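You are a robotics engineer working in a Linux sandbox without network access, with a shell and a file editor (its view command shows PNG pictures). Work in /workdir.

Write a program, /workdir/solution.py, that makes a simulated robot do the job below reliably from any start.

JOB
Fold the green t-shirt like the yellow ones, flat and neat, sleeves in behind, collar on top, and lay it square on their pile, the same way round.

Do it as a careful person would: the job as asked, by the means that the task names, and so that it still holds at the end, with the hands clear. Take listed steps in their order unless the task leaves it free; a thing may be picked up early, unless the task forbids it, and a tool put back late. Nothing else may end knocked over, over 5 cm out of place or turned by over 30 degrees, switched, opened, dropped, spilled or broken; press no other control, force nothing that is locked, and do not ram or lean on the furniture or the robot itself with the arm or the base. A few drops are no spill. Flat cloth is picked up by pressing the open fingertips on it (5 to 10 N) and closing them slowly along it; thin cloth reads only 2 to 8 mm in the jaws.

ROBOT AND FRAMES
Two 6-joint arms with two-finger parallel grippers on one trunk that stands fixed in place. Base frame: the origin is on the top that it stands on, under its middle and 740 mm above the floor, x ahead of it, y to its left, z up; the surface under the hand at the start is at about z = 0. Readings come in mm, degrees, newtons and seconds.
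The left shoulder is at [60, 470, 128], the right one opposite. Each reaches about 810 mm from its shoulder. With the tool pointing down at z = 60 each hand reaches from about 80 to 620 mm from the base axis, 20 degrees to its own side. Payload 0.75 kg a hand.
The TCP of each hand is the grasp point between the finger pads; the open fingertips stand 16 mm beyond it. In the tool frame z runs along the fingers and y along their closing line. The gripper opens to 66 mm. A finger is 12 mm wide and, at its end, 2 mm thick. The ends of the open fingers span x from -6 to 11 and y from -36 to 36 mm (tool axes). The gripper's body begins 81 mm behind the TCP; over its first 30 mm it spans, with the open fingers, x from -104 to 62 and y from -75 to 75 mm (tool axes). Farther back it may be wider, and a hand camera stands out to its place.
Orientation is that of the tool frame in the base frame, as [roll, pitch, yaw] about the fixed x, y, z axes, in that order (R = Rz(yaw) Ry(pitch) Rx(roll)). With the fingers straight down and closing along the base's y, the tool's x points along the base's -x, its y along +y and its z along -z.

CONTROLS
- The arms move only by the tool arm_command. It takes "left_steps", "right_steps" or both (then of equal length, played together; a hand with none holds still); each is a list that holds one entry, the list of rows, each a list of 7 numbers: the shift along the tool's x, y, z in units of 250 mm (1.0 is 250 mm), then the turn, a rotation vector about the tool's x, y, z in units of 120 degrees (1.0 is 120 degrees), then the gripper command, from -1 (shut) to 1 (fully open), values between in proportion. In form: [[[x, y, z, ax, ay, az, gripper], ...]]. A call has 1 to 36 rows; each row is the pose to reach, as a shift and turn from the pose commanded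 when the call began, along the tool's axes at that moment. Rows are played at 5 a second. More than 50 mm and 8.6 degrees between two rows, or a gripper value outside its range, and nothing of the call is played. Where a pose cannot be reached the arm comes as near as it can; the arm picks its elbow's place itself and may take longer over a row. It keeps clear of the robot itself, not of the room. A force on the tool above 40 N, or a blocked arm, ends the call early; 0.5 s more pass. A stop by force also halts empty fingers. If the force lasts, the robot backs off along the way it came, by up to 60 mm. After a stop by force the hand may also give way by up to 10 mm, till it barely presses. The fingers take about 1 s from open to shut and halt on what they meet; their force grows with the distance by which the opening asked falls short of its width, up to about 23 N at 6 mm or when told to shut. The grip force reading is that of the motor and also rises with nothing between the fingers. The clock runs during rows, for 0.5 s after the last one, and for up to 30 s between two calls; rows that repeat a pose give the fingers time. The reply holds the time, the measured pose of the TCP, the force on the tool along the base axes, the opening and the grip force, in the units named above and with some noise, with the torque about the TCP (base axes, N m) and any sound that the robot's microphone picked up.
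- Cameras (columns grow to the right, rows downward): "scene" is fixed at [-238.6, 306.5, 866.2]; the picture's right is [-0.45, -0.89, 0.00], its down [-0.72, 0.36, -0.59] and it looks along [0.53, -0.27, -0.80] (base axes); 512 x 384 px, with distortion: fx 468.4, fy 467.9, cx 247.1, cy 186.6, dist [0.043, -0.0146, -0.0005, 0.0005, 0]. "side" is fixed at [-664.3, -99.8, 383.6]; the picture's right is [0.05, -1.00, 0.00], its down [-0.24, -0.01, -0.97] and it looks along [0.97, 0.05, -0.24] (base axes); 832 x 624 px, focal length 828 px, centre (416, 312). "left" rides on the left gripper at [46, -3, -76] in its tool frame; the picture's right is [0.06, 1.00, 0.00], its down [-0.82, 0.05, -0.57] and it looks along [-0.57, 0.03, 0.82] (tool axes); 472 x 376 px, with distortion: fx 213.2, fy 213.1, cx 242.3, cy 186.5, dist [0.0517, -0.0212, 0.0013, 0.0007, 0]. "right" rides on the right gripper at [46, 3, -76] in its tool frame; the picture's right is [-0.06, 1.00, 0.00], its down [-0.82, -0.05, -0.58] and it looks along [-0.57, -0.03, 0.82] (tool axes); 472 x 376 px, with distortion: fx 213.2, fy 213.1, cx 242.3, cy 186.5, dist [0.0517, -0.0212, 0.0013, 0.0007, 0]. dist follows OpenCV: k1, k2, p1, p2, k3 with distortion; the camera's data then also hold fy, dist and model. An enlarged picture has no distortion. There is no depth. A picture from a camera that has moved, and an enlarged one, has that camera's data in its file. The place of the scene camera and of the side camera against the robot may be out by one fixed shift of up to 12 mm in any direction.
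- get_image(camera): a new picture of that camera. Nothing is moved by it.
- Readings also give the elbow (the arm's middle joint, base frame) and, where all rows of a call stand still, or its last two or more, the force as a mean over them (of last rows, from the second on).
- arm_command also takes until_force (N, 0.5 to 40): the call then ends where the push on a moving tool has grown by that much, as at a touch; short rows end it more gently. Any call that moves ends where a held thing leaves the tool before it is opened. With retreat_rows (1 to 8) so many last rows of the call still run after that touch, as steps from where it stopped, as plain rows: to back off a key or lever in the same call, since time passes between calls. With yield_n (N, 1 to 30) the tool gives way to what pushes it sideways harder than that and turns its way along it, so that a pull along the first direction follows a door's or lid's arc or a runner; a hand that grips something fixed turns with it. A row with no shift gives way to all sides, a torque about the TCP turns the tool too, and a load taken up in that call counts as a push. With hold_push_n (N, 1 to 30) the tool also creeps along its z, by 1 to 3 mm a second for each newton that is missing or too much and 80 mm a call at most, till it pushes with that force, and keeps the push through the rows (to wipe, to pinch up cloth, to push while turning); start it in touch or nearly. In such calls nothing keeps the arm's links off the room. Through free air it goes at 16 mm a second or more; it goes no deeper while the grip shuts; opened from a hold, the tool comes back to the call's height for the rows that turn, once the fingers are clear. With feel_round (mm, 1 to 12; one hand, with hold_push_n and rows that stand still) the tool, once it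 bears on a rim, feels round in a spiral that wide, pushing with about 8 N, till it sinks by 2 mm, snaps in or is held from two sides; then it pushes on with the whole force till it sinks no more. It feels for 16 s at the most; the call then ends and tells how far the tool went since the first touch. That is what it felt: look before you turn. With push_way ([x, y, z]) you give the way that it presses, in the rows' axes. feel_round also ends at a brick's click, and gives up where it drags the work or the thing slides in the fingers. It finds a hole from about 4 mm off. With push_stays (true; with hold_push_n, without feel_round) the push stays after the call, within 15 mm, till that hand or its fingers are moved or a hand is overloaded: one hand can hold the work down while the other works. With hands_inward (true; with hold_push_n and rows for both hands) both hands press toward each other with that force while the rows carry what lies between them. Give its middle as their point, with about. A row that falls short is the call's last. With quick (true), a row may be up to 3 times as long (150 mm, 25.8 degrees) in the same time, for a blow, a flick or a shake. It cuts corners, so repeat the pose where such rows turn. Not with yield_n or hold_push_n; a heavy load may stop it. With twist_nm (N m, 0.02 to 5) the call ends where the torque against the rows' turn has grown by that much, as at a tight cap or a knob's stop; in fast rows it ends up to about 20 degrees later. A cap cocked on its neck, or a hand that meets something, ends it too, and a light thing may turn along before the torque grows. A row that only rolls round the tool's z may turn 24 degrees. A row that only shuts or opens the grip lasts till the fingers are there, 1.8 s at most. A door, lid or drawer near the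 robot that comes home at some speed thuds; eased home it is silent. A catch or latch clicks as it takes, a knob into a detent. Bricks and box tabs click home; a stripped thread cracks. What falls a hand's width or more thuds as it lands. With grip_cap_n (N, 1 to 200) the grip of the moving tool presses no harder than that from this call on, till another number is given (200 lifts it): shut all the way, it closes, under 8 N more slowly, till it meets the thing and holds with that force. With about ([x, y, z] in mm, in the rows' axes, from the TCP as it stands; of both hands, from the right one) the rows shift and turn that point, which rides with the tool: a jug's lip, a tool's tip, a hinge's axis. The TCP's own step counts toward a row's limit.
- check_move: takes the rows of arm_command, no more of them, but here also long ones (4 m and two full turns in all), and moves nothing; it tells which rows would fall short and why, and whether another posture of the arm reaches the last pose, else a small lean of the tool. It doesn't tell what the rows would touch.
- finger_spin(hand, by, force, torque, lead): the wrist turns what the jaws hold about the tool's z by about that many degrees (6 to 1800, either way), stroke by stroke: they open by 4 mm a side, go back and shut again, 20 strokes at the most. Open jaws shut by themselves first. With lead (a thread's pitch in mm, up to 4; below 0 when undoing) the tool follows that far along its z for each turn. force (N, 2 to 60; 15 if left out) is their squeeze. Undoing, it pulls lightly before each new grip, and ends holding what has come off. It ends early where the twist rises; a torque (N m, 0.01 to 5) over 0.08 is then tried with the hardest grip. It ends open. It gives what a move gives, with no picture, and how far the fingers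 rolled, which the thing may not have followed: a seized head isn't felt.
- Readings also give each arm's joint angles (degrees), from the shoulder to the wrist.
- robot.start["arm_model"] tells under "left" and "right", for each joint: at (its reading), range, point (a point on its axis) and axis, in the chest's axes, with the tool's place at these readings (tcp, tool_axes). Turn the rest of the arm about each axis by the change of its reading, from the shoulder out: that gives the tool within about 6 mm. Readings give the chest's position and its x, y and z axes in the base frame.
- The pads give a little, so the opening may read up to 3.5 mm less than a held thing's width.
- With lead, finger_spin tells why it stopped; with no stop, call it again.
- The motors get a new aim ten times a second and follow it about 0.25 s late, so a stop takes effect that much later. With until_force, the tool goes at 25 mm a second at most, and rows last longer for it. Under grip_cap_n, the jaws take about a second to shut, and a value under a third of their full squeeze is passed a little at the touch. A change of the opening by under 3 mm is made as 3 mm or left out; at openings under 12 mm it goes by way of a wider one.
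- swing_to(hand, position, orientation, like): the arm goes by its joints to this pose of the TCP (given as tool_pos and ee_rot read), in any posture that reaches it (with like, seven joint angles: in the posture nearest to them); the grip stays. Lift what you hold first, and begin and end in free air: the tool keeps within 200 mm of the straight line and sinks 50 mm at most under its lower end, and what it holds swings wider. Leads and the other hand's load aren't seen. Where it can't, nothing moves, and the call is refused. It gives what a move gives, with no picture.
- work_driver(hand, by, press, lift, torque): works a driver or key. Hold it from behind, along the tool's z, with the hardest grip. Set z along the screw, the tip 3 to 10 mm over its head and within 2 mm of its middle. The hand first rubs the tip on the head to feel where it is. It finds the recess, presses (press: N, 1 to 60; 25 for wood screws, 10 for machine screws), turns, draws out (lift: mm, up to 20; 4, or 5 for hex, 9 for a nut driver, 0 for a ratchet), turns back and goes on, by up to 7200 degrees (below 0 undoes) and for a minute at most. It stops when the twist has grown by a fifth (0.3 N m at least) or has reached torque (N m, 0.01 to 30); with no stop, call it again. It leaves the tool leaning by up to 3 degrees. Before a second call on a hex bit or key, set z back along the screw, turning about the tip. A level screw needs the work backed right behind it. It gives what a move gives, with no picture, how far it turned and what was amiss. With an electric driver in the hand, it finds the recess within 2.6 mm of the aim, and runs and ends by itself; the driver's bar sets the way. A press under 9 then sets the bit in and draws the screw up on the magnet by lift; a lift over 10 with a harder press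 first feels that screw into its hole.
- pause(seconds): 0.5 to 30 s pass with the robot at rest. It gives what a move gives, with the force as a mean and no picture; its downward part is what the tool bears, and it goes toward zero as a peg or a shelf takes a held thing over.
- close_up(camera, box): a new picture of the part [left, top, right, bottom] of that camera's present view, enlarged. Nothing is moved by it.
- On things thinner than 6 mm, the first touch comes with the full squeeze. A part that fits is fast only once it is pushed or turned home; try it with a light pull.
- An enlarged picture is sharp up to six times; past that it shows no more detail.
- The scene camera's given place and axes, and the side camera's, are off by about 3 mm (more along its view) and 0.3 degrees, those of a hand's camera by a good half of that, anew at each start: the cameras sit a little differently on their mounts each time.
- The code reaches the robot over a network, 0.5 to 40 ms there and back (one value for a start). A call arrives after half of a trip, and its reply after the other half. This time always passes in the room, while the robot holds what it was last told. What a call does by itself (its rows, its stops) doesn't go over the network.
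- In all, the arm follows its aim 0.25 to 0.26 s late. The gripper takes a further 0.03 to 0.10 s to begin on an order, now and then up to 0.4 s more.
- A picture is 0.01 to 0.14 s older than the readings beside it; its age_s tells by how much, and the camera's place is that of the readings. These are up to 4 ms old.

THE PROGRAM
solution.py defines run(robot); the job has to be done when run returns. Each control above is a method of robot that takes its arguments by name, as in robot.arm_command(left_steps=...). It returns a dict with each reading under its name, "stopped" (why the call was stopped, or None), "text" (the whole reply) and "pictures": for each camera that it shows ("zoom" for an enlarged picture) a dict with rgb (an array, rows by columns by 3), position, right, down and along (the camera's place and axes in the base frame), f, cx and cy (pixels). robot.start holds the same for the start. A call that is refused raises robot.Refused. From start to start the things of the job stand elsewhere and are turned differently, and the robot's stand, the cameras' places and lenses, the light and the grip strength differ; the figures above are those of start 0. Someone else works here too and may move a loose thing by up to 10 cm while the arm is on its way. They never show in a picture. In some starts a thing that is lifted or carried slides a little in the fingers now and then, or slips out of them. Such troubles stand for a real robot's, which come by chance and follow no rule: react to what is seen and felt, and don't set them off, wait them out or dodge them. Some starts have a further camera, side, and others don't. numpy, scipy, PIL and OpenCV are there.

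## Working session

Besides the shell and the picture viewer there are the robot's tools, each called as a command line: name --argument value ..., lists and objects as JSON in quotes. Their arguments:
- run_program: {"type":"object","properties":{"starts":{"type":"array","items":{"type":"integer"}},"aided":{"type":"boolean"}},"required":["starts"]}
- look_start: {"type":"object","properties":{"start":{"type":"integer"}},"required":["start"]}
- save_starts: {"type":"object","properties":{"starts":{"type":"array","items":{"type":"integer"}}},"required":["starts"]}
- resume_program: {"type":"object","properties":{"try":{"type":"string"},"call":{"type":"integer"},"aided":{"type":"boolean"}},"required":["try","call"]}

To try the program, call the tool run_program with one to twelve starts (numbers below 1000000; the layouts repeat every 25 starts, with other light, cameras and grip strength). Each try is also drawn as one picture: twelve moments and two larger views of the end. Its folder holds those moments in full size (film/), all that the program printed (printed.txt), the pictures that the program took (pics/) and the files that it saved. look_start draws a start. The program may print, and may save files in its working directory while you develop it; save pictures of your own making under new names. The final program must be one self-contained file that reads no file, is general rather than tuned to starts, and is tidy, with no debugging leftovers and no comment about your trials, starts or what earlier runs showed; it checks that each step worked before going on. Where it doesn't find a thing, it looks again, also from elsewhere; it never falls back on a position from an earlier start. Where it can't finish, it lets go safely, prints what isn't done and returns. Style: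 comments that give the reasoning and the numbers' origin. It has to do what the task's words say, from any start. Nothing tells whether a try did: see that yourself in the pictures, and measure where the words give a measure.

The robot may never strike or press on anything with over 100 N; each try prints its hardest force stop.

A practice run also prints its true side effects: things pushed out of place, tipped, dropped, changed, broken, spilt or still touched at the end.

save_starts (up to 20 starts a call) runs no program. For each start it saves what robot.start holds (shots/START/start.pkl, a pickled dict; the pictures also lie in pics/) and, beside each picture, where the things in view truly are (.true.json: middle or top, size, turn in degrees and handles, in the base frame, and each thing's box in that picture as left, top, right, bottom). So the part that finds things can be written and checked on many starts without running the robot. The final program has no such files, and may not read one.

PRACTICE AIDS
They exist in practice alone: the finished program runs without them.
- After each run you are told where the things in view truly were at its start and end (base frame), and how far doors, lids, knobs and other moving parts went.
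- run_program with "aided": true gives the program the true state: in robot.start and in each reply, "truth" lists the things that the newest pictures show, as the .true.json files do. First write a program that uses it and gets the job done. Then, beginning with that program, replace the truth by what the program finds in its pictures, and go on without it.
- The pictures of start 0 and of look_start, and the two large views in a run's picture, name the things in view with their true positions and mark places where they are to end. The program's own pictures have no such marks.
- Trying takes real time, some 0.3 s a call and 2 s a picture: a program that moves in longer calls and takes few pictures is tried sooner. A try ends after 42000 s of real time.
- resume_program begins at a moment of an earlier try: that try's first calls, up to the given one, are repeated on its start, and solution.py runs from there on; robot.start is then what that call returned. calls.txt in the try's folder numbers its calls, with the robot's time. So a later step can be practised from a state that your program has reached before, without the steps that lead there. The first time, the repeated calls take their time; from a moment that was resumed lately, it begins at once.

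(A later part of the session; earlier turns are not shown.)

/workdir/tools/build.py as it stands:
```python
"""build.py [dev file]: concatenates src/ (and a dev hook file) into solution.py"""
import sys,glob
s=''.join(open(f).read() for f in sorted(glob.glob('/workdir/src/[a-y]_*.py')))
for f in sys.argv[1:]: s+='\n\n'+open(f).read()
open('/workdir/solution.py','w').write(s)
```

View /workdir/view/sheet.jpg

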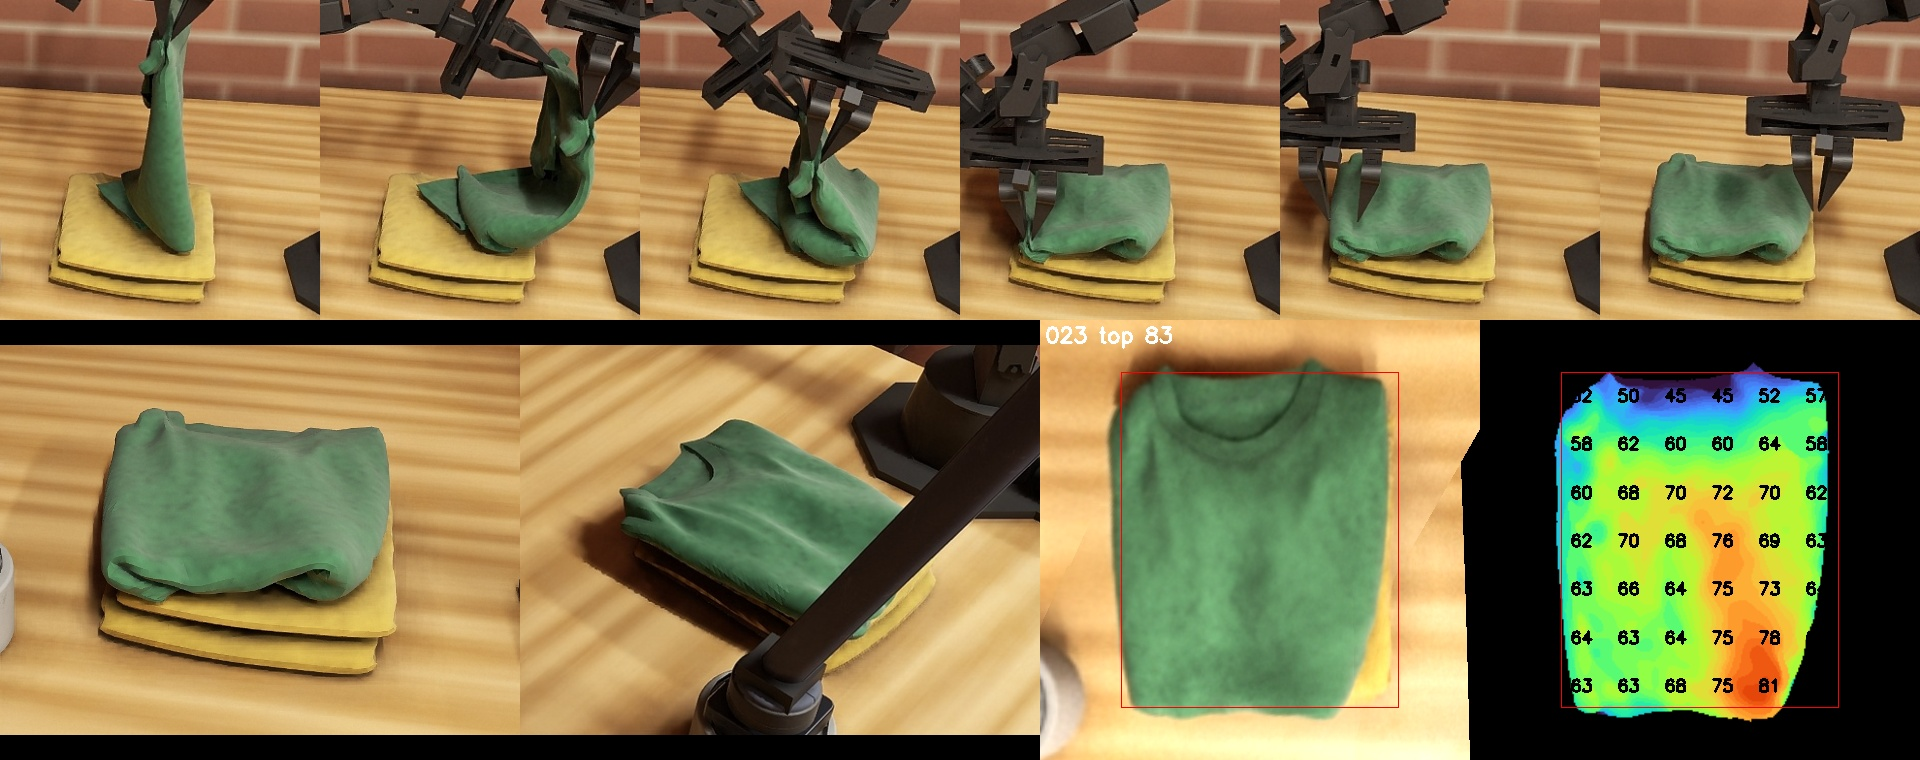

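```bash
cd /workdir; cat > dev/p.py <<'E'
P = dict(way=[[(82, 72, 355)], [(21, 11, 301), (-40, -52, 247)], [(-72, -92, 215), (-108, -147, 168)], [(-75, -107, 155), (-32, -50, 115)], [(10, 8, 71), (74, 78, 19)]],
         pats=[(-92, -72, -5, -12)])
E
python3 tools/build.py dev/hooks.py dev/p.py dev/r22.py
```

```text
(no output)
```

resume_program --try "021_start700" --call 158 --aided true

```text
start 700: the program ran to its end; ended at 252 s after 38 calls; force stops 0; side effects: none; picture: runs/024_start700/film.png
truly, at the start (base frame, mm): green t-shirt middle [41.0, 243.0, 22.0], its own corners (two of the hem, then the upper outer ends) [[71.0, 196.0, 3.0], [35.0, 246.0, 2.0], [98.0, 284.0, 1.0], [-67.0, 184.0, 2.0]], the middle of its top edge [0.0, 284.0, 2.0], 22% lying open; shallow washing basket middle [400.0, 520.0, 35.0], turned -90.0 degrees; folded yellow t-shirt middle [108.0, -197.0, 31.0], turned -91.0 degrees; folded yellow t-shirt middle [106.0, -195.0, 10.0], turned -94.0 degrees
truly, at the end (base frame, mm): green t-shirt middle [101.0, -200.0, 54.0], its own corners (two of the hem, then the upper outer ends) [[167.0, -160.0, 54.0], [178.0, -226.0, 49.0], [163.0, -192.0, 43.0], [122.0, -232.0, 53.0]], the middle of its top edge [223.0, -186.0, 42.0], 31% lying open; folded yellow t-shirt middle [108.0, -197.0, 31.0], turned -91.0 degrees; folded yellow t-shirt middle [106.0, -195.0, 10.0], turned -94.0 degrees; shallow washing basket middle [400.0, 520.0, 35.0], turned -90.0 degrees
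```

```bash
cd /workdir; python3 tools/rs.py 024; grep "POSES\|FLAWS\|SNAP" runs/024_start700/log.txt | sed 's/corners.*neck/neck/' | cut -c1-200
```

```text
024 corners [[-111.0, -66.0], [105.0, -106.0], [96.0, 97.0], [-114.0, 85.0]] neck [115.  13.] own [[58.0, 38.0], [70.0, -28.0], [55.0, 6.0], [15.0, -35.0]] top 74.0 z p50/p90/sd [64.5 72. ] 6.8
  SNAP 1 way neck [219, -122, 327] open 0.1 top 422.0
  POSES {left:P([ 172. -112.  406.],y4,l[  9. -44.]),right:P([   9. -125.  412.],y4,l[ 6. 14.])} TIPS [ 166. -120.  390.] [   7. -127.  407.]
  SNAP 2 way neck [231, -242, 234] open 0.1 top 306.0
  POSES {left:P([ 175. -234.  304.],y5,l[ 10. -59.]),right:P([  11. -248.  294.],y5,l[ 5. 14.])} TIPS [ 172. -234.  292.] [  11. -244.  288.]
  SNAP 3 way neck [230, -312, 162] open 0.17 top 229.0
  POSES {left:P([ 170. -302.  222.],y15,l[ 11. -74.]),right:P([  12. -344.  215.],y15,l[ 2. 15.])} TIPS [ 168. -302.  215.] [  14. -341.  212.]
  SNAP 4 way neck [217, -265, 71] open 0.18 top 175.0
  POSES {left:P([ 170. -226.  164.],y7,l[  7. -44.]),right:P([   7. -247.  160.],y7,l[ 4. 14.])} TIPS [ 165. -229.  128.] [   9. -249.  160.]
  SNAP 5 way neck [224, -181, 41] open 0.3 top 91.0
  POSES {left:P([ 170. -120.   76.],y-0,l[  8. -44.]),right:P([   6. -119.   61.],y-0,l[0. 0.])} TIPS [ 167. -117.   52.] [  11. -125.   58.]
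  SNAP 6 release neck [224, -181, 42] open 0.31 top 87.0
  POSES {left:P([163. -92. 116.],y-0,l[  8. -44.]),right:P([   4. -112.  101.],y-0,l[0. 0.])} TIPS [163. -93.  93.] [   9. -117.   83.]
SNAP 7 pat neck [223, -186, 42] open 0.31 top 74.0
FLAWS []
```

View /workdir/view/sheet.jpg

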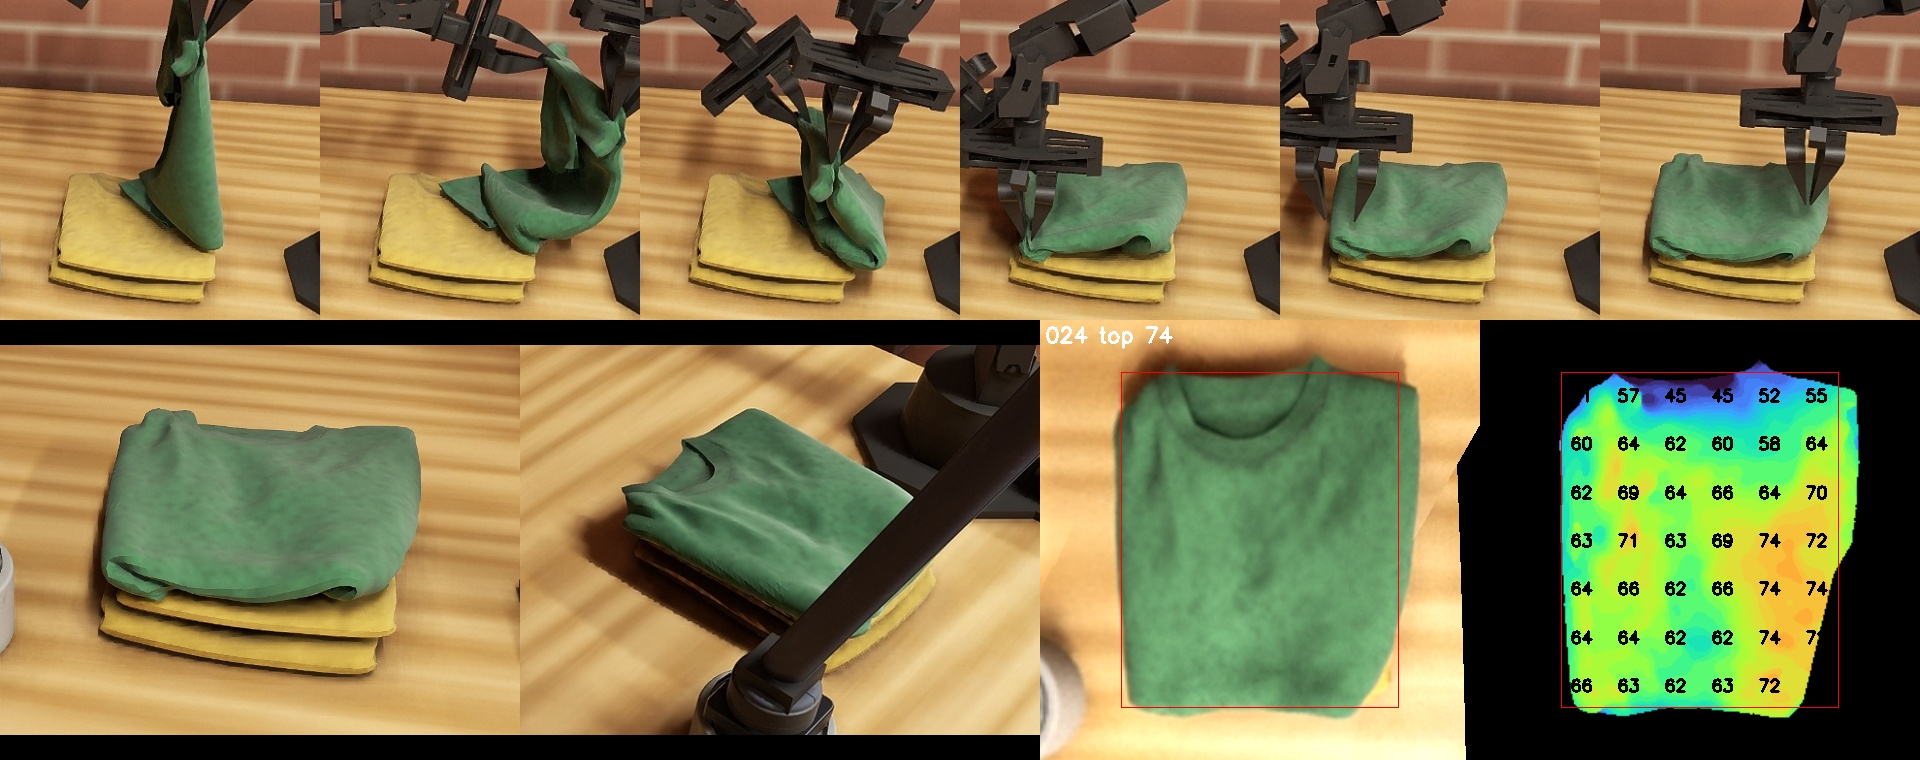

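```bash
cd /workdir; cat > dev/p.py <<'E'
P = dict(way=[[(92, 72, 355)], [(33, 8, 301), (-27, -55, 247)], [(-88, -120, 193)], [(-65, -85, 165), (-28, -38, 118)], [(10, 8, 71), (74, 78, 19)]],
         pats=[(-92, -76, -5, -12)])
E
python3 tools/build.py dev/hooks.py dev/p.py dev/r22.py
```

```text
(no output)
```

resume_program --try "021_start700" --call 158 --aided true

```text
start 700: the program ran to its end; ended at 252 s after 38 calls; force stops 0; side effects: none; picture: runs/025_start700/film.png
truly, at the start (base frame, mm): green t-shirt middle [41.0, 243.0, 22.0], its own corners (two of the hem, then the upper outer ends) [[71.0, 196.0, 3.0], [35.0, 246.0, 2.0], [98.0, 284.0, 1.0], [-67.0, 184.0, 2.0]], the middle of its top edge [0.0, 284.0, 2.0], 22% lying open; shallow washing basket middle [400.0, 520.0, 35.0], turned -90.0 degrees; folded yellow t-shirt middle [108.0, -197.0, 31.0], turned -91.0 degrees; folded yellow t-shirt middle [106.0, -195.0, 10.0], turned -94.0 degrees
truly, at the end (base frame, mm): green t-shirt middle [100.0, -195.0, 55.0], its own corners (two of the hem, then the upper outer ends) [[174.0, -157.0, 54.0], [168.0, -195.0, 47.0], [133.0, -166.0, 43.0], [129.0, -218.0, 61.0]], the middle of its top edge [224.0, -182.0, 42.0], 29% lying open; folded yellow t-shirt middle [108.0, -197.0, 31.0], turned -91.0 degrees; folded yellow t-shirt middle [106.0, -195.0, 10.0], turned -94.0 degrees; shallow washing basket middle [400.0, 520.0, 35.0], turned -90.0 degrees
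```

```bash
cd /workdir; python3 tools/rs.py 025; grep "POSES\|FLAWS\|SNAP" runs/025_start700/log.txt | sed 's/corners.*neck/neck/' | cut -c1-200 | tail -8
```

```text
025 corners [[-86.0, -82.0], [107.0, -89.0], [95.0, 100.0], [-114.0, 85.0]] neck [116.  17.] own [[65.0, 41.0], [60.0, 3.0], [24.0, 31.0], [21.0, -21.0]] top 85.0 z p50/p90/sd [64.5 78. ] 9.5
  SNAP 4 way neck [222, -249, 99] open 0.19 top 181.0
  POSES {left:P([ 170. -222.  169.],y4,l[  5. -30.]),right:P([   6. -235.  164.],y4,l[ 4. 14.])} TIPS [ 166. -223.  159.] [   8. -237.  165.]
  SNAP 5 way neck [224, -182, 42] open 0.28 top 95.0
  POSES {left:P([ 169. -120.   70.],y-0,l[  8. -44.]),right:P([   5. -119.   60.],y-0,l[0. 0.])} TIPS [ 166. -118.   51.] [  10. -125.   57.]
  SNAP 6 release neck [224, -181, 42] open 0.29 top 93.0
  POSES {left:P([163. -91. 110.],y-0,l[  8. -44.]),right:P([   5. -112.  100.],y-0,l[0. 0.])} TIPS [163. -92.  87.] [   8. -117.   83.]
SNAP 7 pat neck [224, -182, 42] open 0.29 top 85.0
FLAWS []
```

View /workdir/view/sheet.jpg

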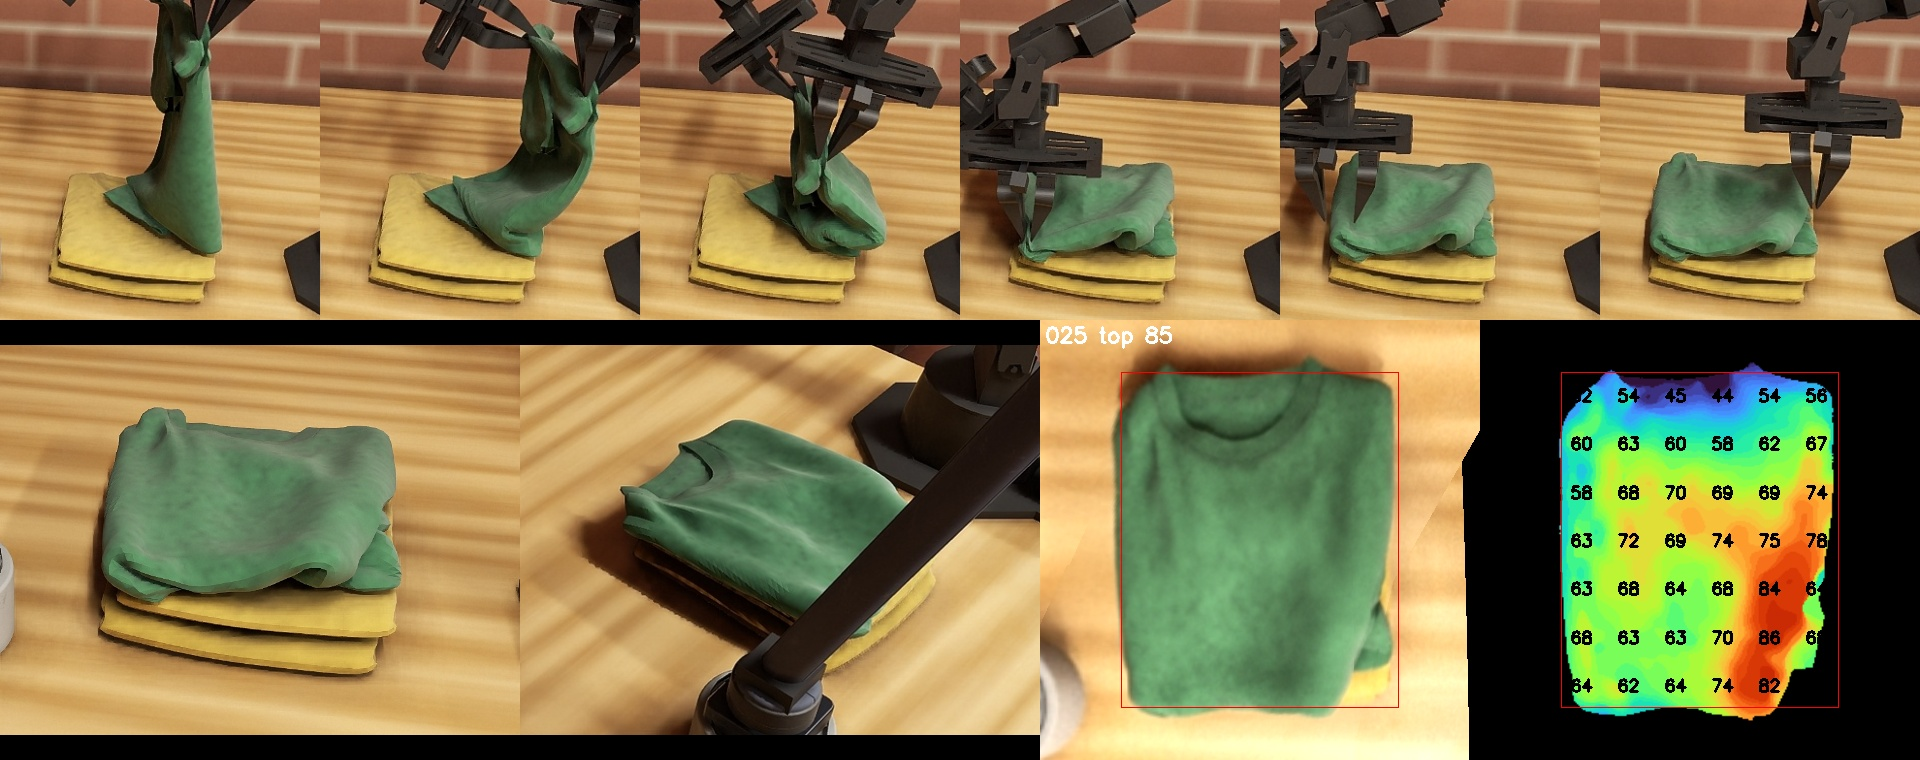

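```bash
cd /workdir; cat > dev/p.py <<'E'
P = dict(way=[[(95, 72, 355)], [(35, 11, 301), (-25, -52, 247)], [(-55, -92, 215), (-85, -147, 168)], [(-65, -107, 155), (-30, -50, 115), (10, 8, 71), (72, 78, 19)]],
         pats=[(-92, -70, -5, -12), (-25, -70, 0, -6), (68, 66, 0, 10)])
E
python3 tools/build.py dev/hooks.py dev/p.py dev/r22.py
```

```text
(no output)
```

resume_program --try "021_start700" --call 158 --aided true

```text
start 700: the program ran to its end; ended at 263 s after 46 calls; force stops 0; side effects: none; picture: runs/026_start700/film.png
truly, at the start (base frame, mm): green t-shirt middle [41.0, 243.0, 22.0], its own corners (two of the hem, then the upper outer ends) [[71.0, 196.0, 3.0], [35.0, 246.0, 2.0], [98.0, 284.0, 1.0], [-67.0, 184.0, 2.0]], the middle of its top edge [0.0, 284.0, 2.0], 22% lying open; shallow washing basket middle [400.0, 520.0, 35.0], turned -90.0 degrees; folded yellow t-shirt middle [108.0, -197.0, 31.0], turned -91.0 degrees; folded yellow t-shirt middle [106.0, -195.0, 10.0], turned -94.0 degrees
truly, at the end (base frame, mm): green t-shirt middle [102.0, -194.0, 54.0], its own corners (two of the hem, then the upper outer ends) [[175.0, -159.0, 49.0], [176.0, -183.0, 50.0], [137.0, -152.0, 43.0], [130.0, -221.0, 57.0]], the middle of its top edge [223.0, -185.0, 43.0], 29% lying open; folded yellow t-shirt middle [113.0, -190.0, 31.0], turned -87.0 degrees; folded yellow t-shirt middle [111.0, -187.0, 10.0], turned -90.0 degrees; shallow washing basket middle [400.0, 520.0, 35.0], turned -90.0 degrees
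```

```bash
cd /workdir; python3 tools/rs.py 026; grep "POSES\|FLAWS\|SNAP" runs/026_start700/log.txt | sed 's/corners.*neck/neck/' | cut -c1-200 | tail -10
```

```text
026 corners [[-116.0, -64.0], [107.0, -99.0], [96.0, 91.0], [-115.0, 85.0]] neck [110.  -1.] own [[64.0, 28.0], [63.0, 4.0], [26.0, 37.0], [15.0, -32.0]] top 75.0 z p50/p90/sd [64.5 70.5] 7.1
  SNAP 3 way neck [222, -278, 153] open 0.19 top 229.0
  POSES {left:P([ 165. -279.  221.],y23,l[  8. -59.]),right:P([  15. -344.  215.],y23,l[ 3. 15.])} TIPS [ 163. -279.  214.] [  16. -340.  211.]
  SNAP 4 way neck [222, -190, 43] open 0.28 top 90.0
  POSES {left:P([ 168. -122.   68.],y-1,l[  8. -44.]),right:P([   4. -119.   65.],y-1,l[0. 0.])} TIPS [ 166. -125.   50.] [   8. -123.   63.]
  SNAP 5 release neck [225, -175, 43] open 0.29 top 88.0
  POSES {left:P([161. -89. 108.],y-1,l[  8. -44.]),right:P([   2. -115.  105.],y-1,l[0. 0.])} TIPS [161. -90.  85.] [   6. -122.   87.]
SNAP 6 pat neck [224, -180, 43] open 0.29 top 76.0
SNAP 7 pat neck [223, -185, 43] open 0.29 top 76.0
SNAP 8 pat neck [223, -185, 43] open 0.29 top 75.0
FLAWS []
```

View /workdir/view/sheet.jpg

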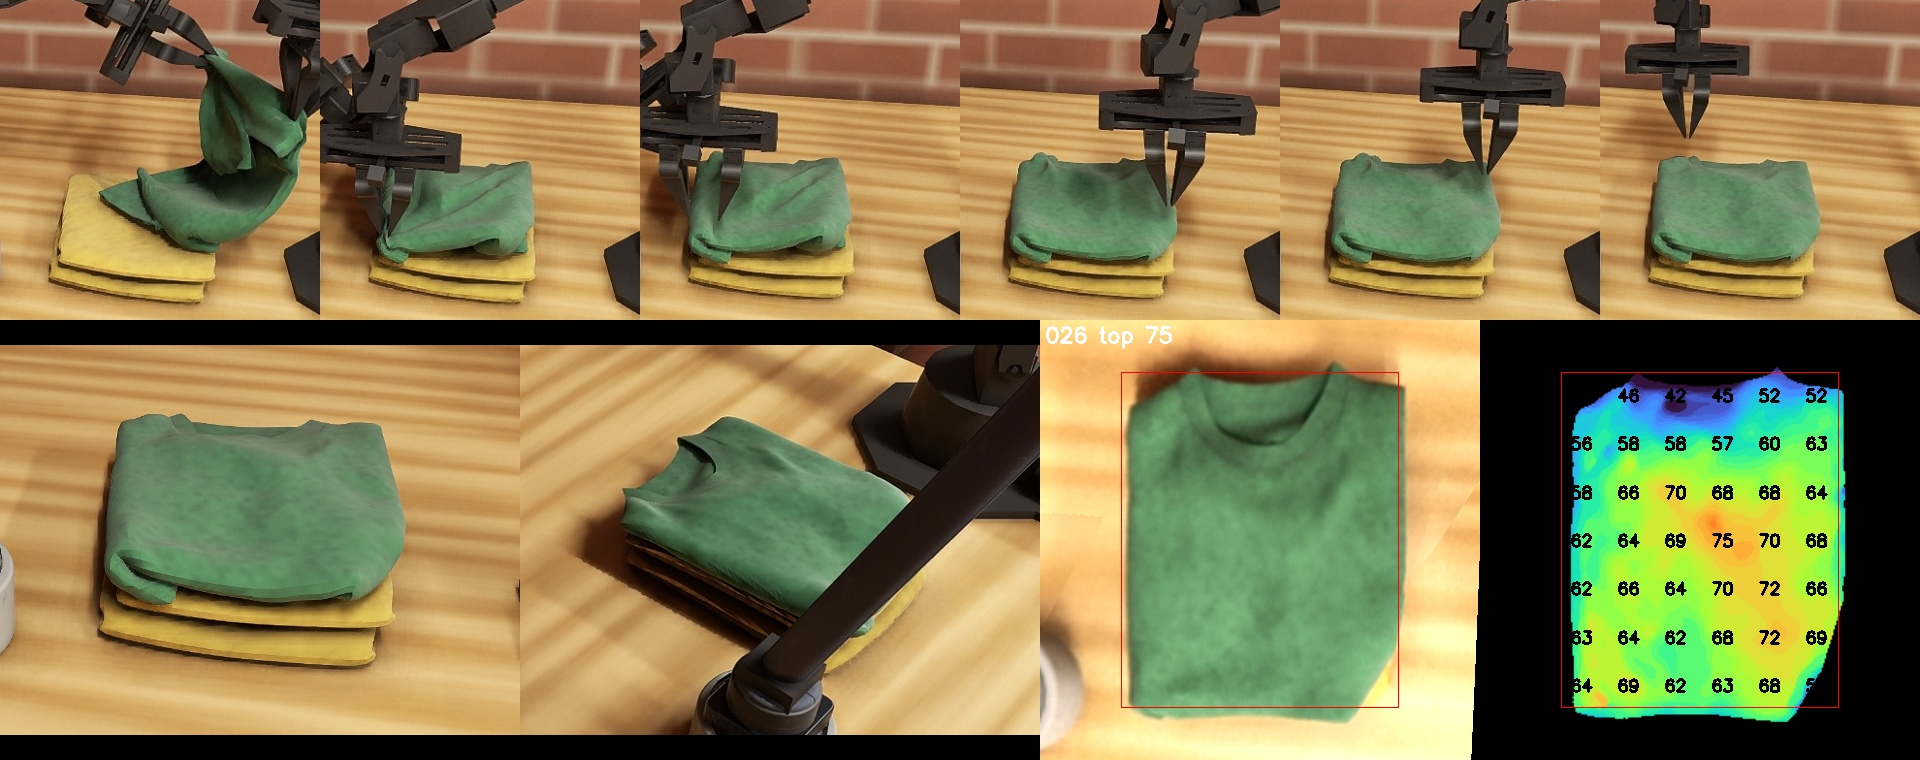

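```bash
cd /workdir; cat > dev/p.py <<'E'
P = dict(way=[[(95, 72, 355)], [(35, 11, 301), (-22, -52, 247)], [(-34, -92, 215), (-42, -147, 168)], [(-42, -107, 155), (-30, -50, 115), (10, 8, 73), (72, 78, 24)]],
         pats=[(-92, -70, -5, -12), (-25, -70, 0, -6), (68, 66, 0, 8), (-90, 66, 0, 4)])
E
sed -i "s/top {t.get('top_z')}\"/top {t.get('top_z')} pile {(DEV.get('pile') or {}).get('centre')} {(DEV.get('pile') or {}).get('yaw')}\"/" dev/hooks.py
python3 tools/build.py dev/hooks.py dev/p.py dev/r22.py
```

```text
(no output)
```

resume_program --try "021_start700" --call 158 --aided true

```text
start 700: the program ran to its end; ended at 270 s after 51 calls; force stops 0; side effects: none; picture: runs/027_start700/film.png
truly, at the start (base frame, mm): green t-shirt middle [41.0, 243.0, 22.0], its own corners (two of the hem, then the upper outer ends) [[71.0, 196.0, 3.0], [35.0, 246.0, 2.0], [98.0, 284.0, 1.0], [-67.0, 184.0, 2.0]], the middle of its top edge [0.0, 284.0, 2.0], 22% lying open; shallow washing basket middle [400.0, 520.0, 35.0], turned -90.0 degrees; folded yellow t-shirt middle [108.0, -197.0, 31.0], turned -91.0 degrees; folded yellow t-shirt middle [106.0, -195.0, 10.0], turned -94.0 degrees
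truly, at the end (base frame, mm): green t-shirt middle [99.0, -199.0, 54.0], its own corners (two of the hem, then the upper outer ends) [[174.0, -164.0, 51.0], [169.0, -188.0, 50.0], [139.0, -158.0, 43.0], [128.0, -227.0, 58.0]], the middle of its top edge [220.0, -198.0, 43.0], 30% lying open; folded yellow t-shirt middle [109.0, -196.0, 31.0], turned -91.0 degrees; folded yellow t-shirt middle [107.0, -194.0, 10.0], turned -93.0 degrees; shallow washing basket middle [400.0, 520.0, 35.0], turned -90.0 degrees
```

```bash
cd /workdir; sed -i 's/\[-6:\]:/[-9:][:4]+sorted(glob.glob(d+"\/s0*.jpg"))[-2:]:/' tools/rs.py; python3 tools/rs.py 027; grep "POSES\|FLAWS\|SNAP" runs/027_start700/log.txt | sed 's/corners.*neck/neck/' | cut -c1-200 | tail -12
```

```text
027 corners [[-120.0, -60.0], [111.0, -96.0], [94.0, 94.0], [-116.0, 83.0]] neck [111.  -0.] own [[64.0, 33.0], [60.0, 9.0], [29.0, 39.0], [20.0, -31.0]] top 77.0 z p50/p90/sd [64.5 73.5] 7.8
  POSES {left:P([ 173. -215.  295.],y12,l[  7. -44.]),right:P([  12. -248.  294.],y12,l[ 5. 14.])} TIPS [ 170. -215.  284.] [  12. -244.  288.]
  SNAP 3 way neck [183, -206, 142] open 0.16 top 230.0 pile [108.0, -197.0, 31.0] -91.0
  POSES {left:P([ 152. -236.  221.],y41,l[  6. -45.]),right:P([  28. -343.  216.],y41,l[ 4. 14.])} TIPS [ 150. -237.  210.] [  30. -340.  212.]
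  SNAP 4 way neck [223, -187, 42] open 0.27 top 89.0 pile [108.0, -197.0, 31.0] -91.0
  POSES {left:P([ 168. -122.   77.],y-1,l[  8. -44.]),right:P([   4. -119.   70.],y-1,l[0. 0.])} TIPS [ 166. -123.   53.] [   8. -125.   67.]
  SNAP 5 release neck [223, -187, 43] open 0.29 top 88.0 pile [109.0, -196.0, 31.0] -91.0
  POSES {left:P([160. -91. 117.],y-1,l[  8. -44.]),right:P([   2. -114.  110.],y-1,l[0. 0.])} TIPS [161. -92.  94.] [   6. -120.   92.]
SNAP 6 pat neck [220, -193, 43] open 0.29 top 79.0 pile [109.0, -196.0, 31.0] -91.0
SNAP 7 pat neck [220, -198, 43] open 0.29 top 77.0 pile [109.0, -196.0, 31.0] -91.0
SNAP 8 pat neck [220, -198, 43] open 0.29 top 77.0 pile [109.0, -196.0, 31.0] -91.0
SNAP 9 pat neck [220, -198, 43] open 0.3 top 77.0 pile [109.0, -196.0, 31.0] -91.0
FLAWS []
```

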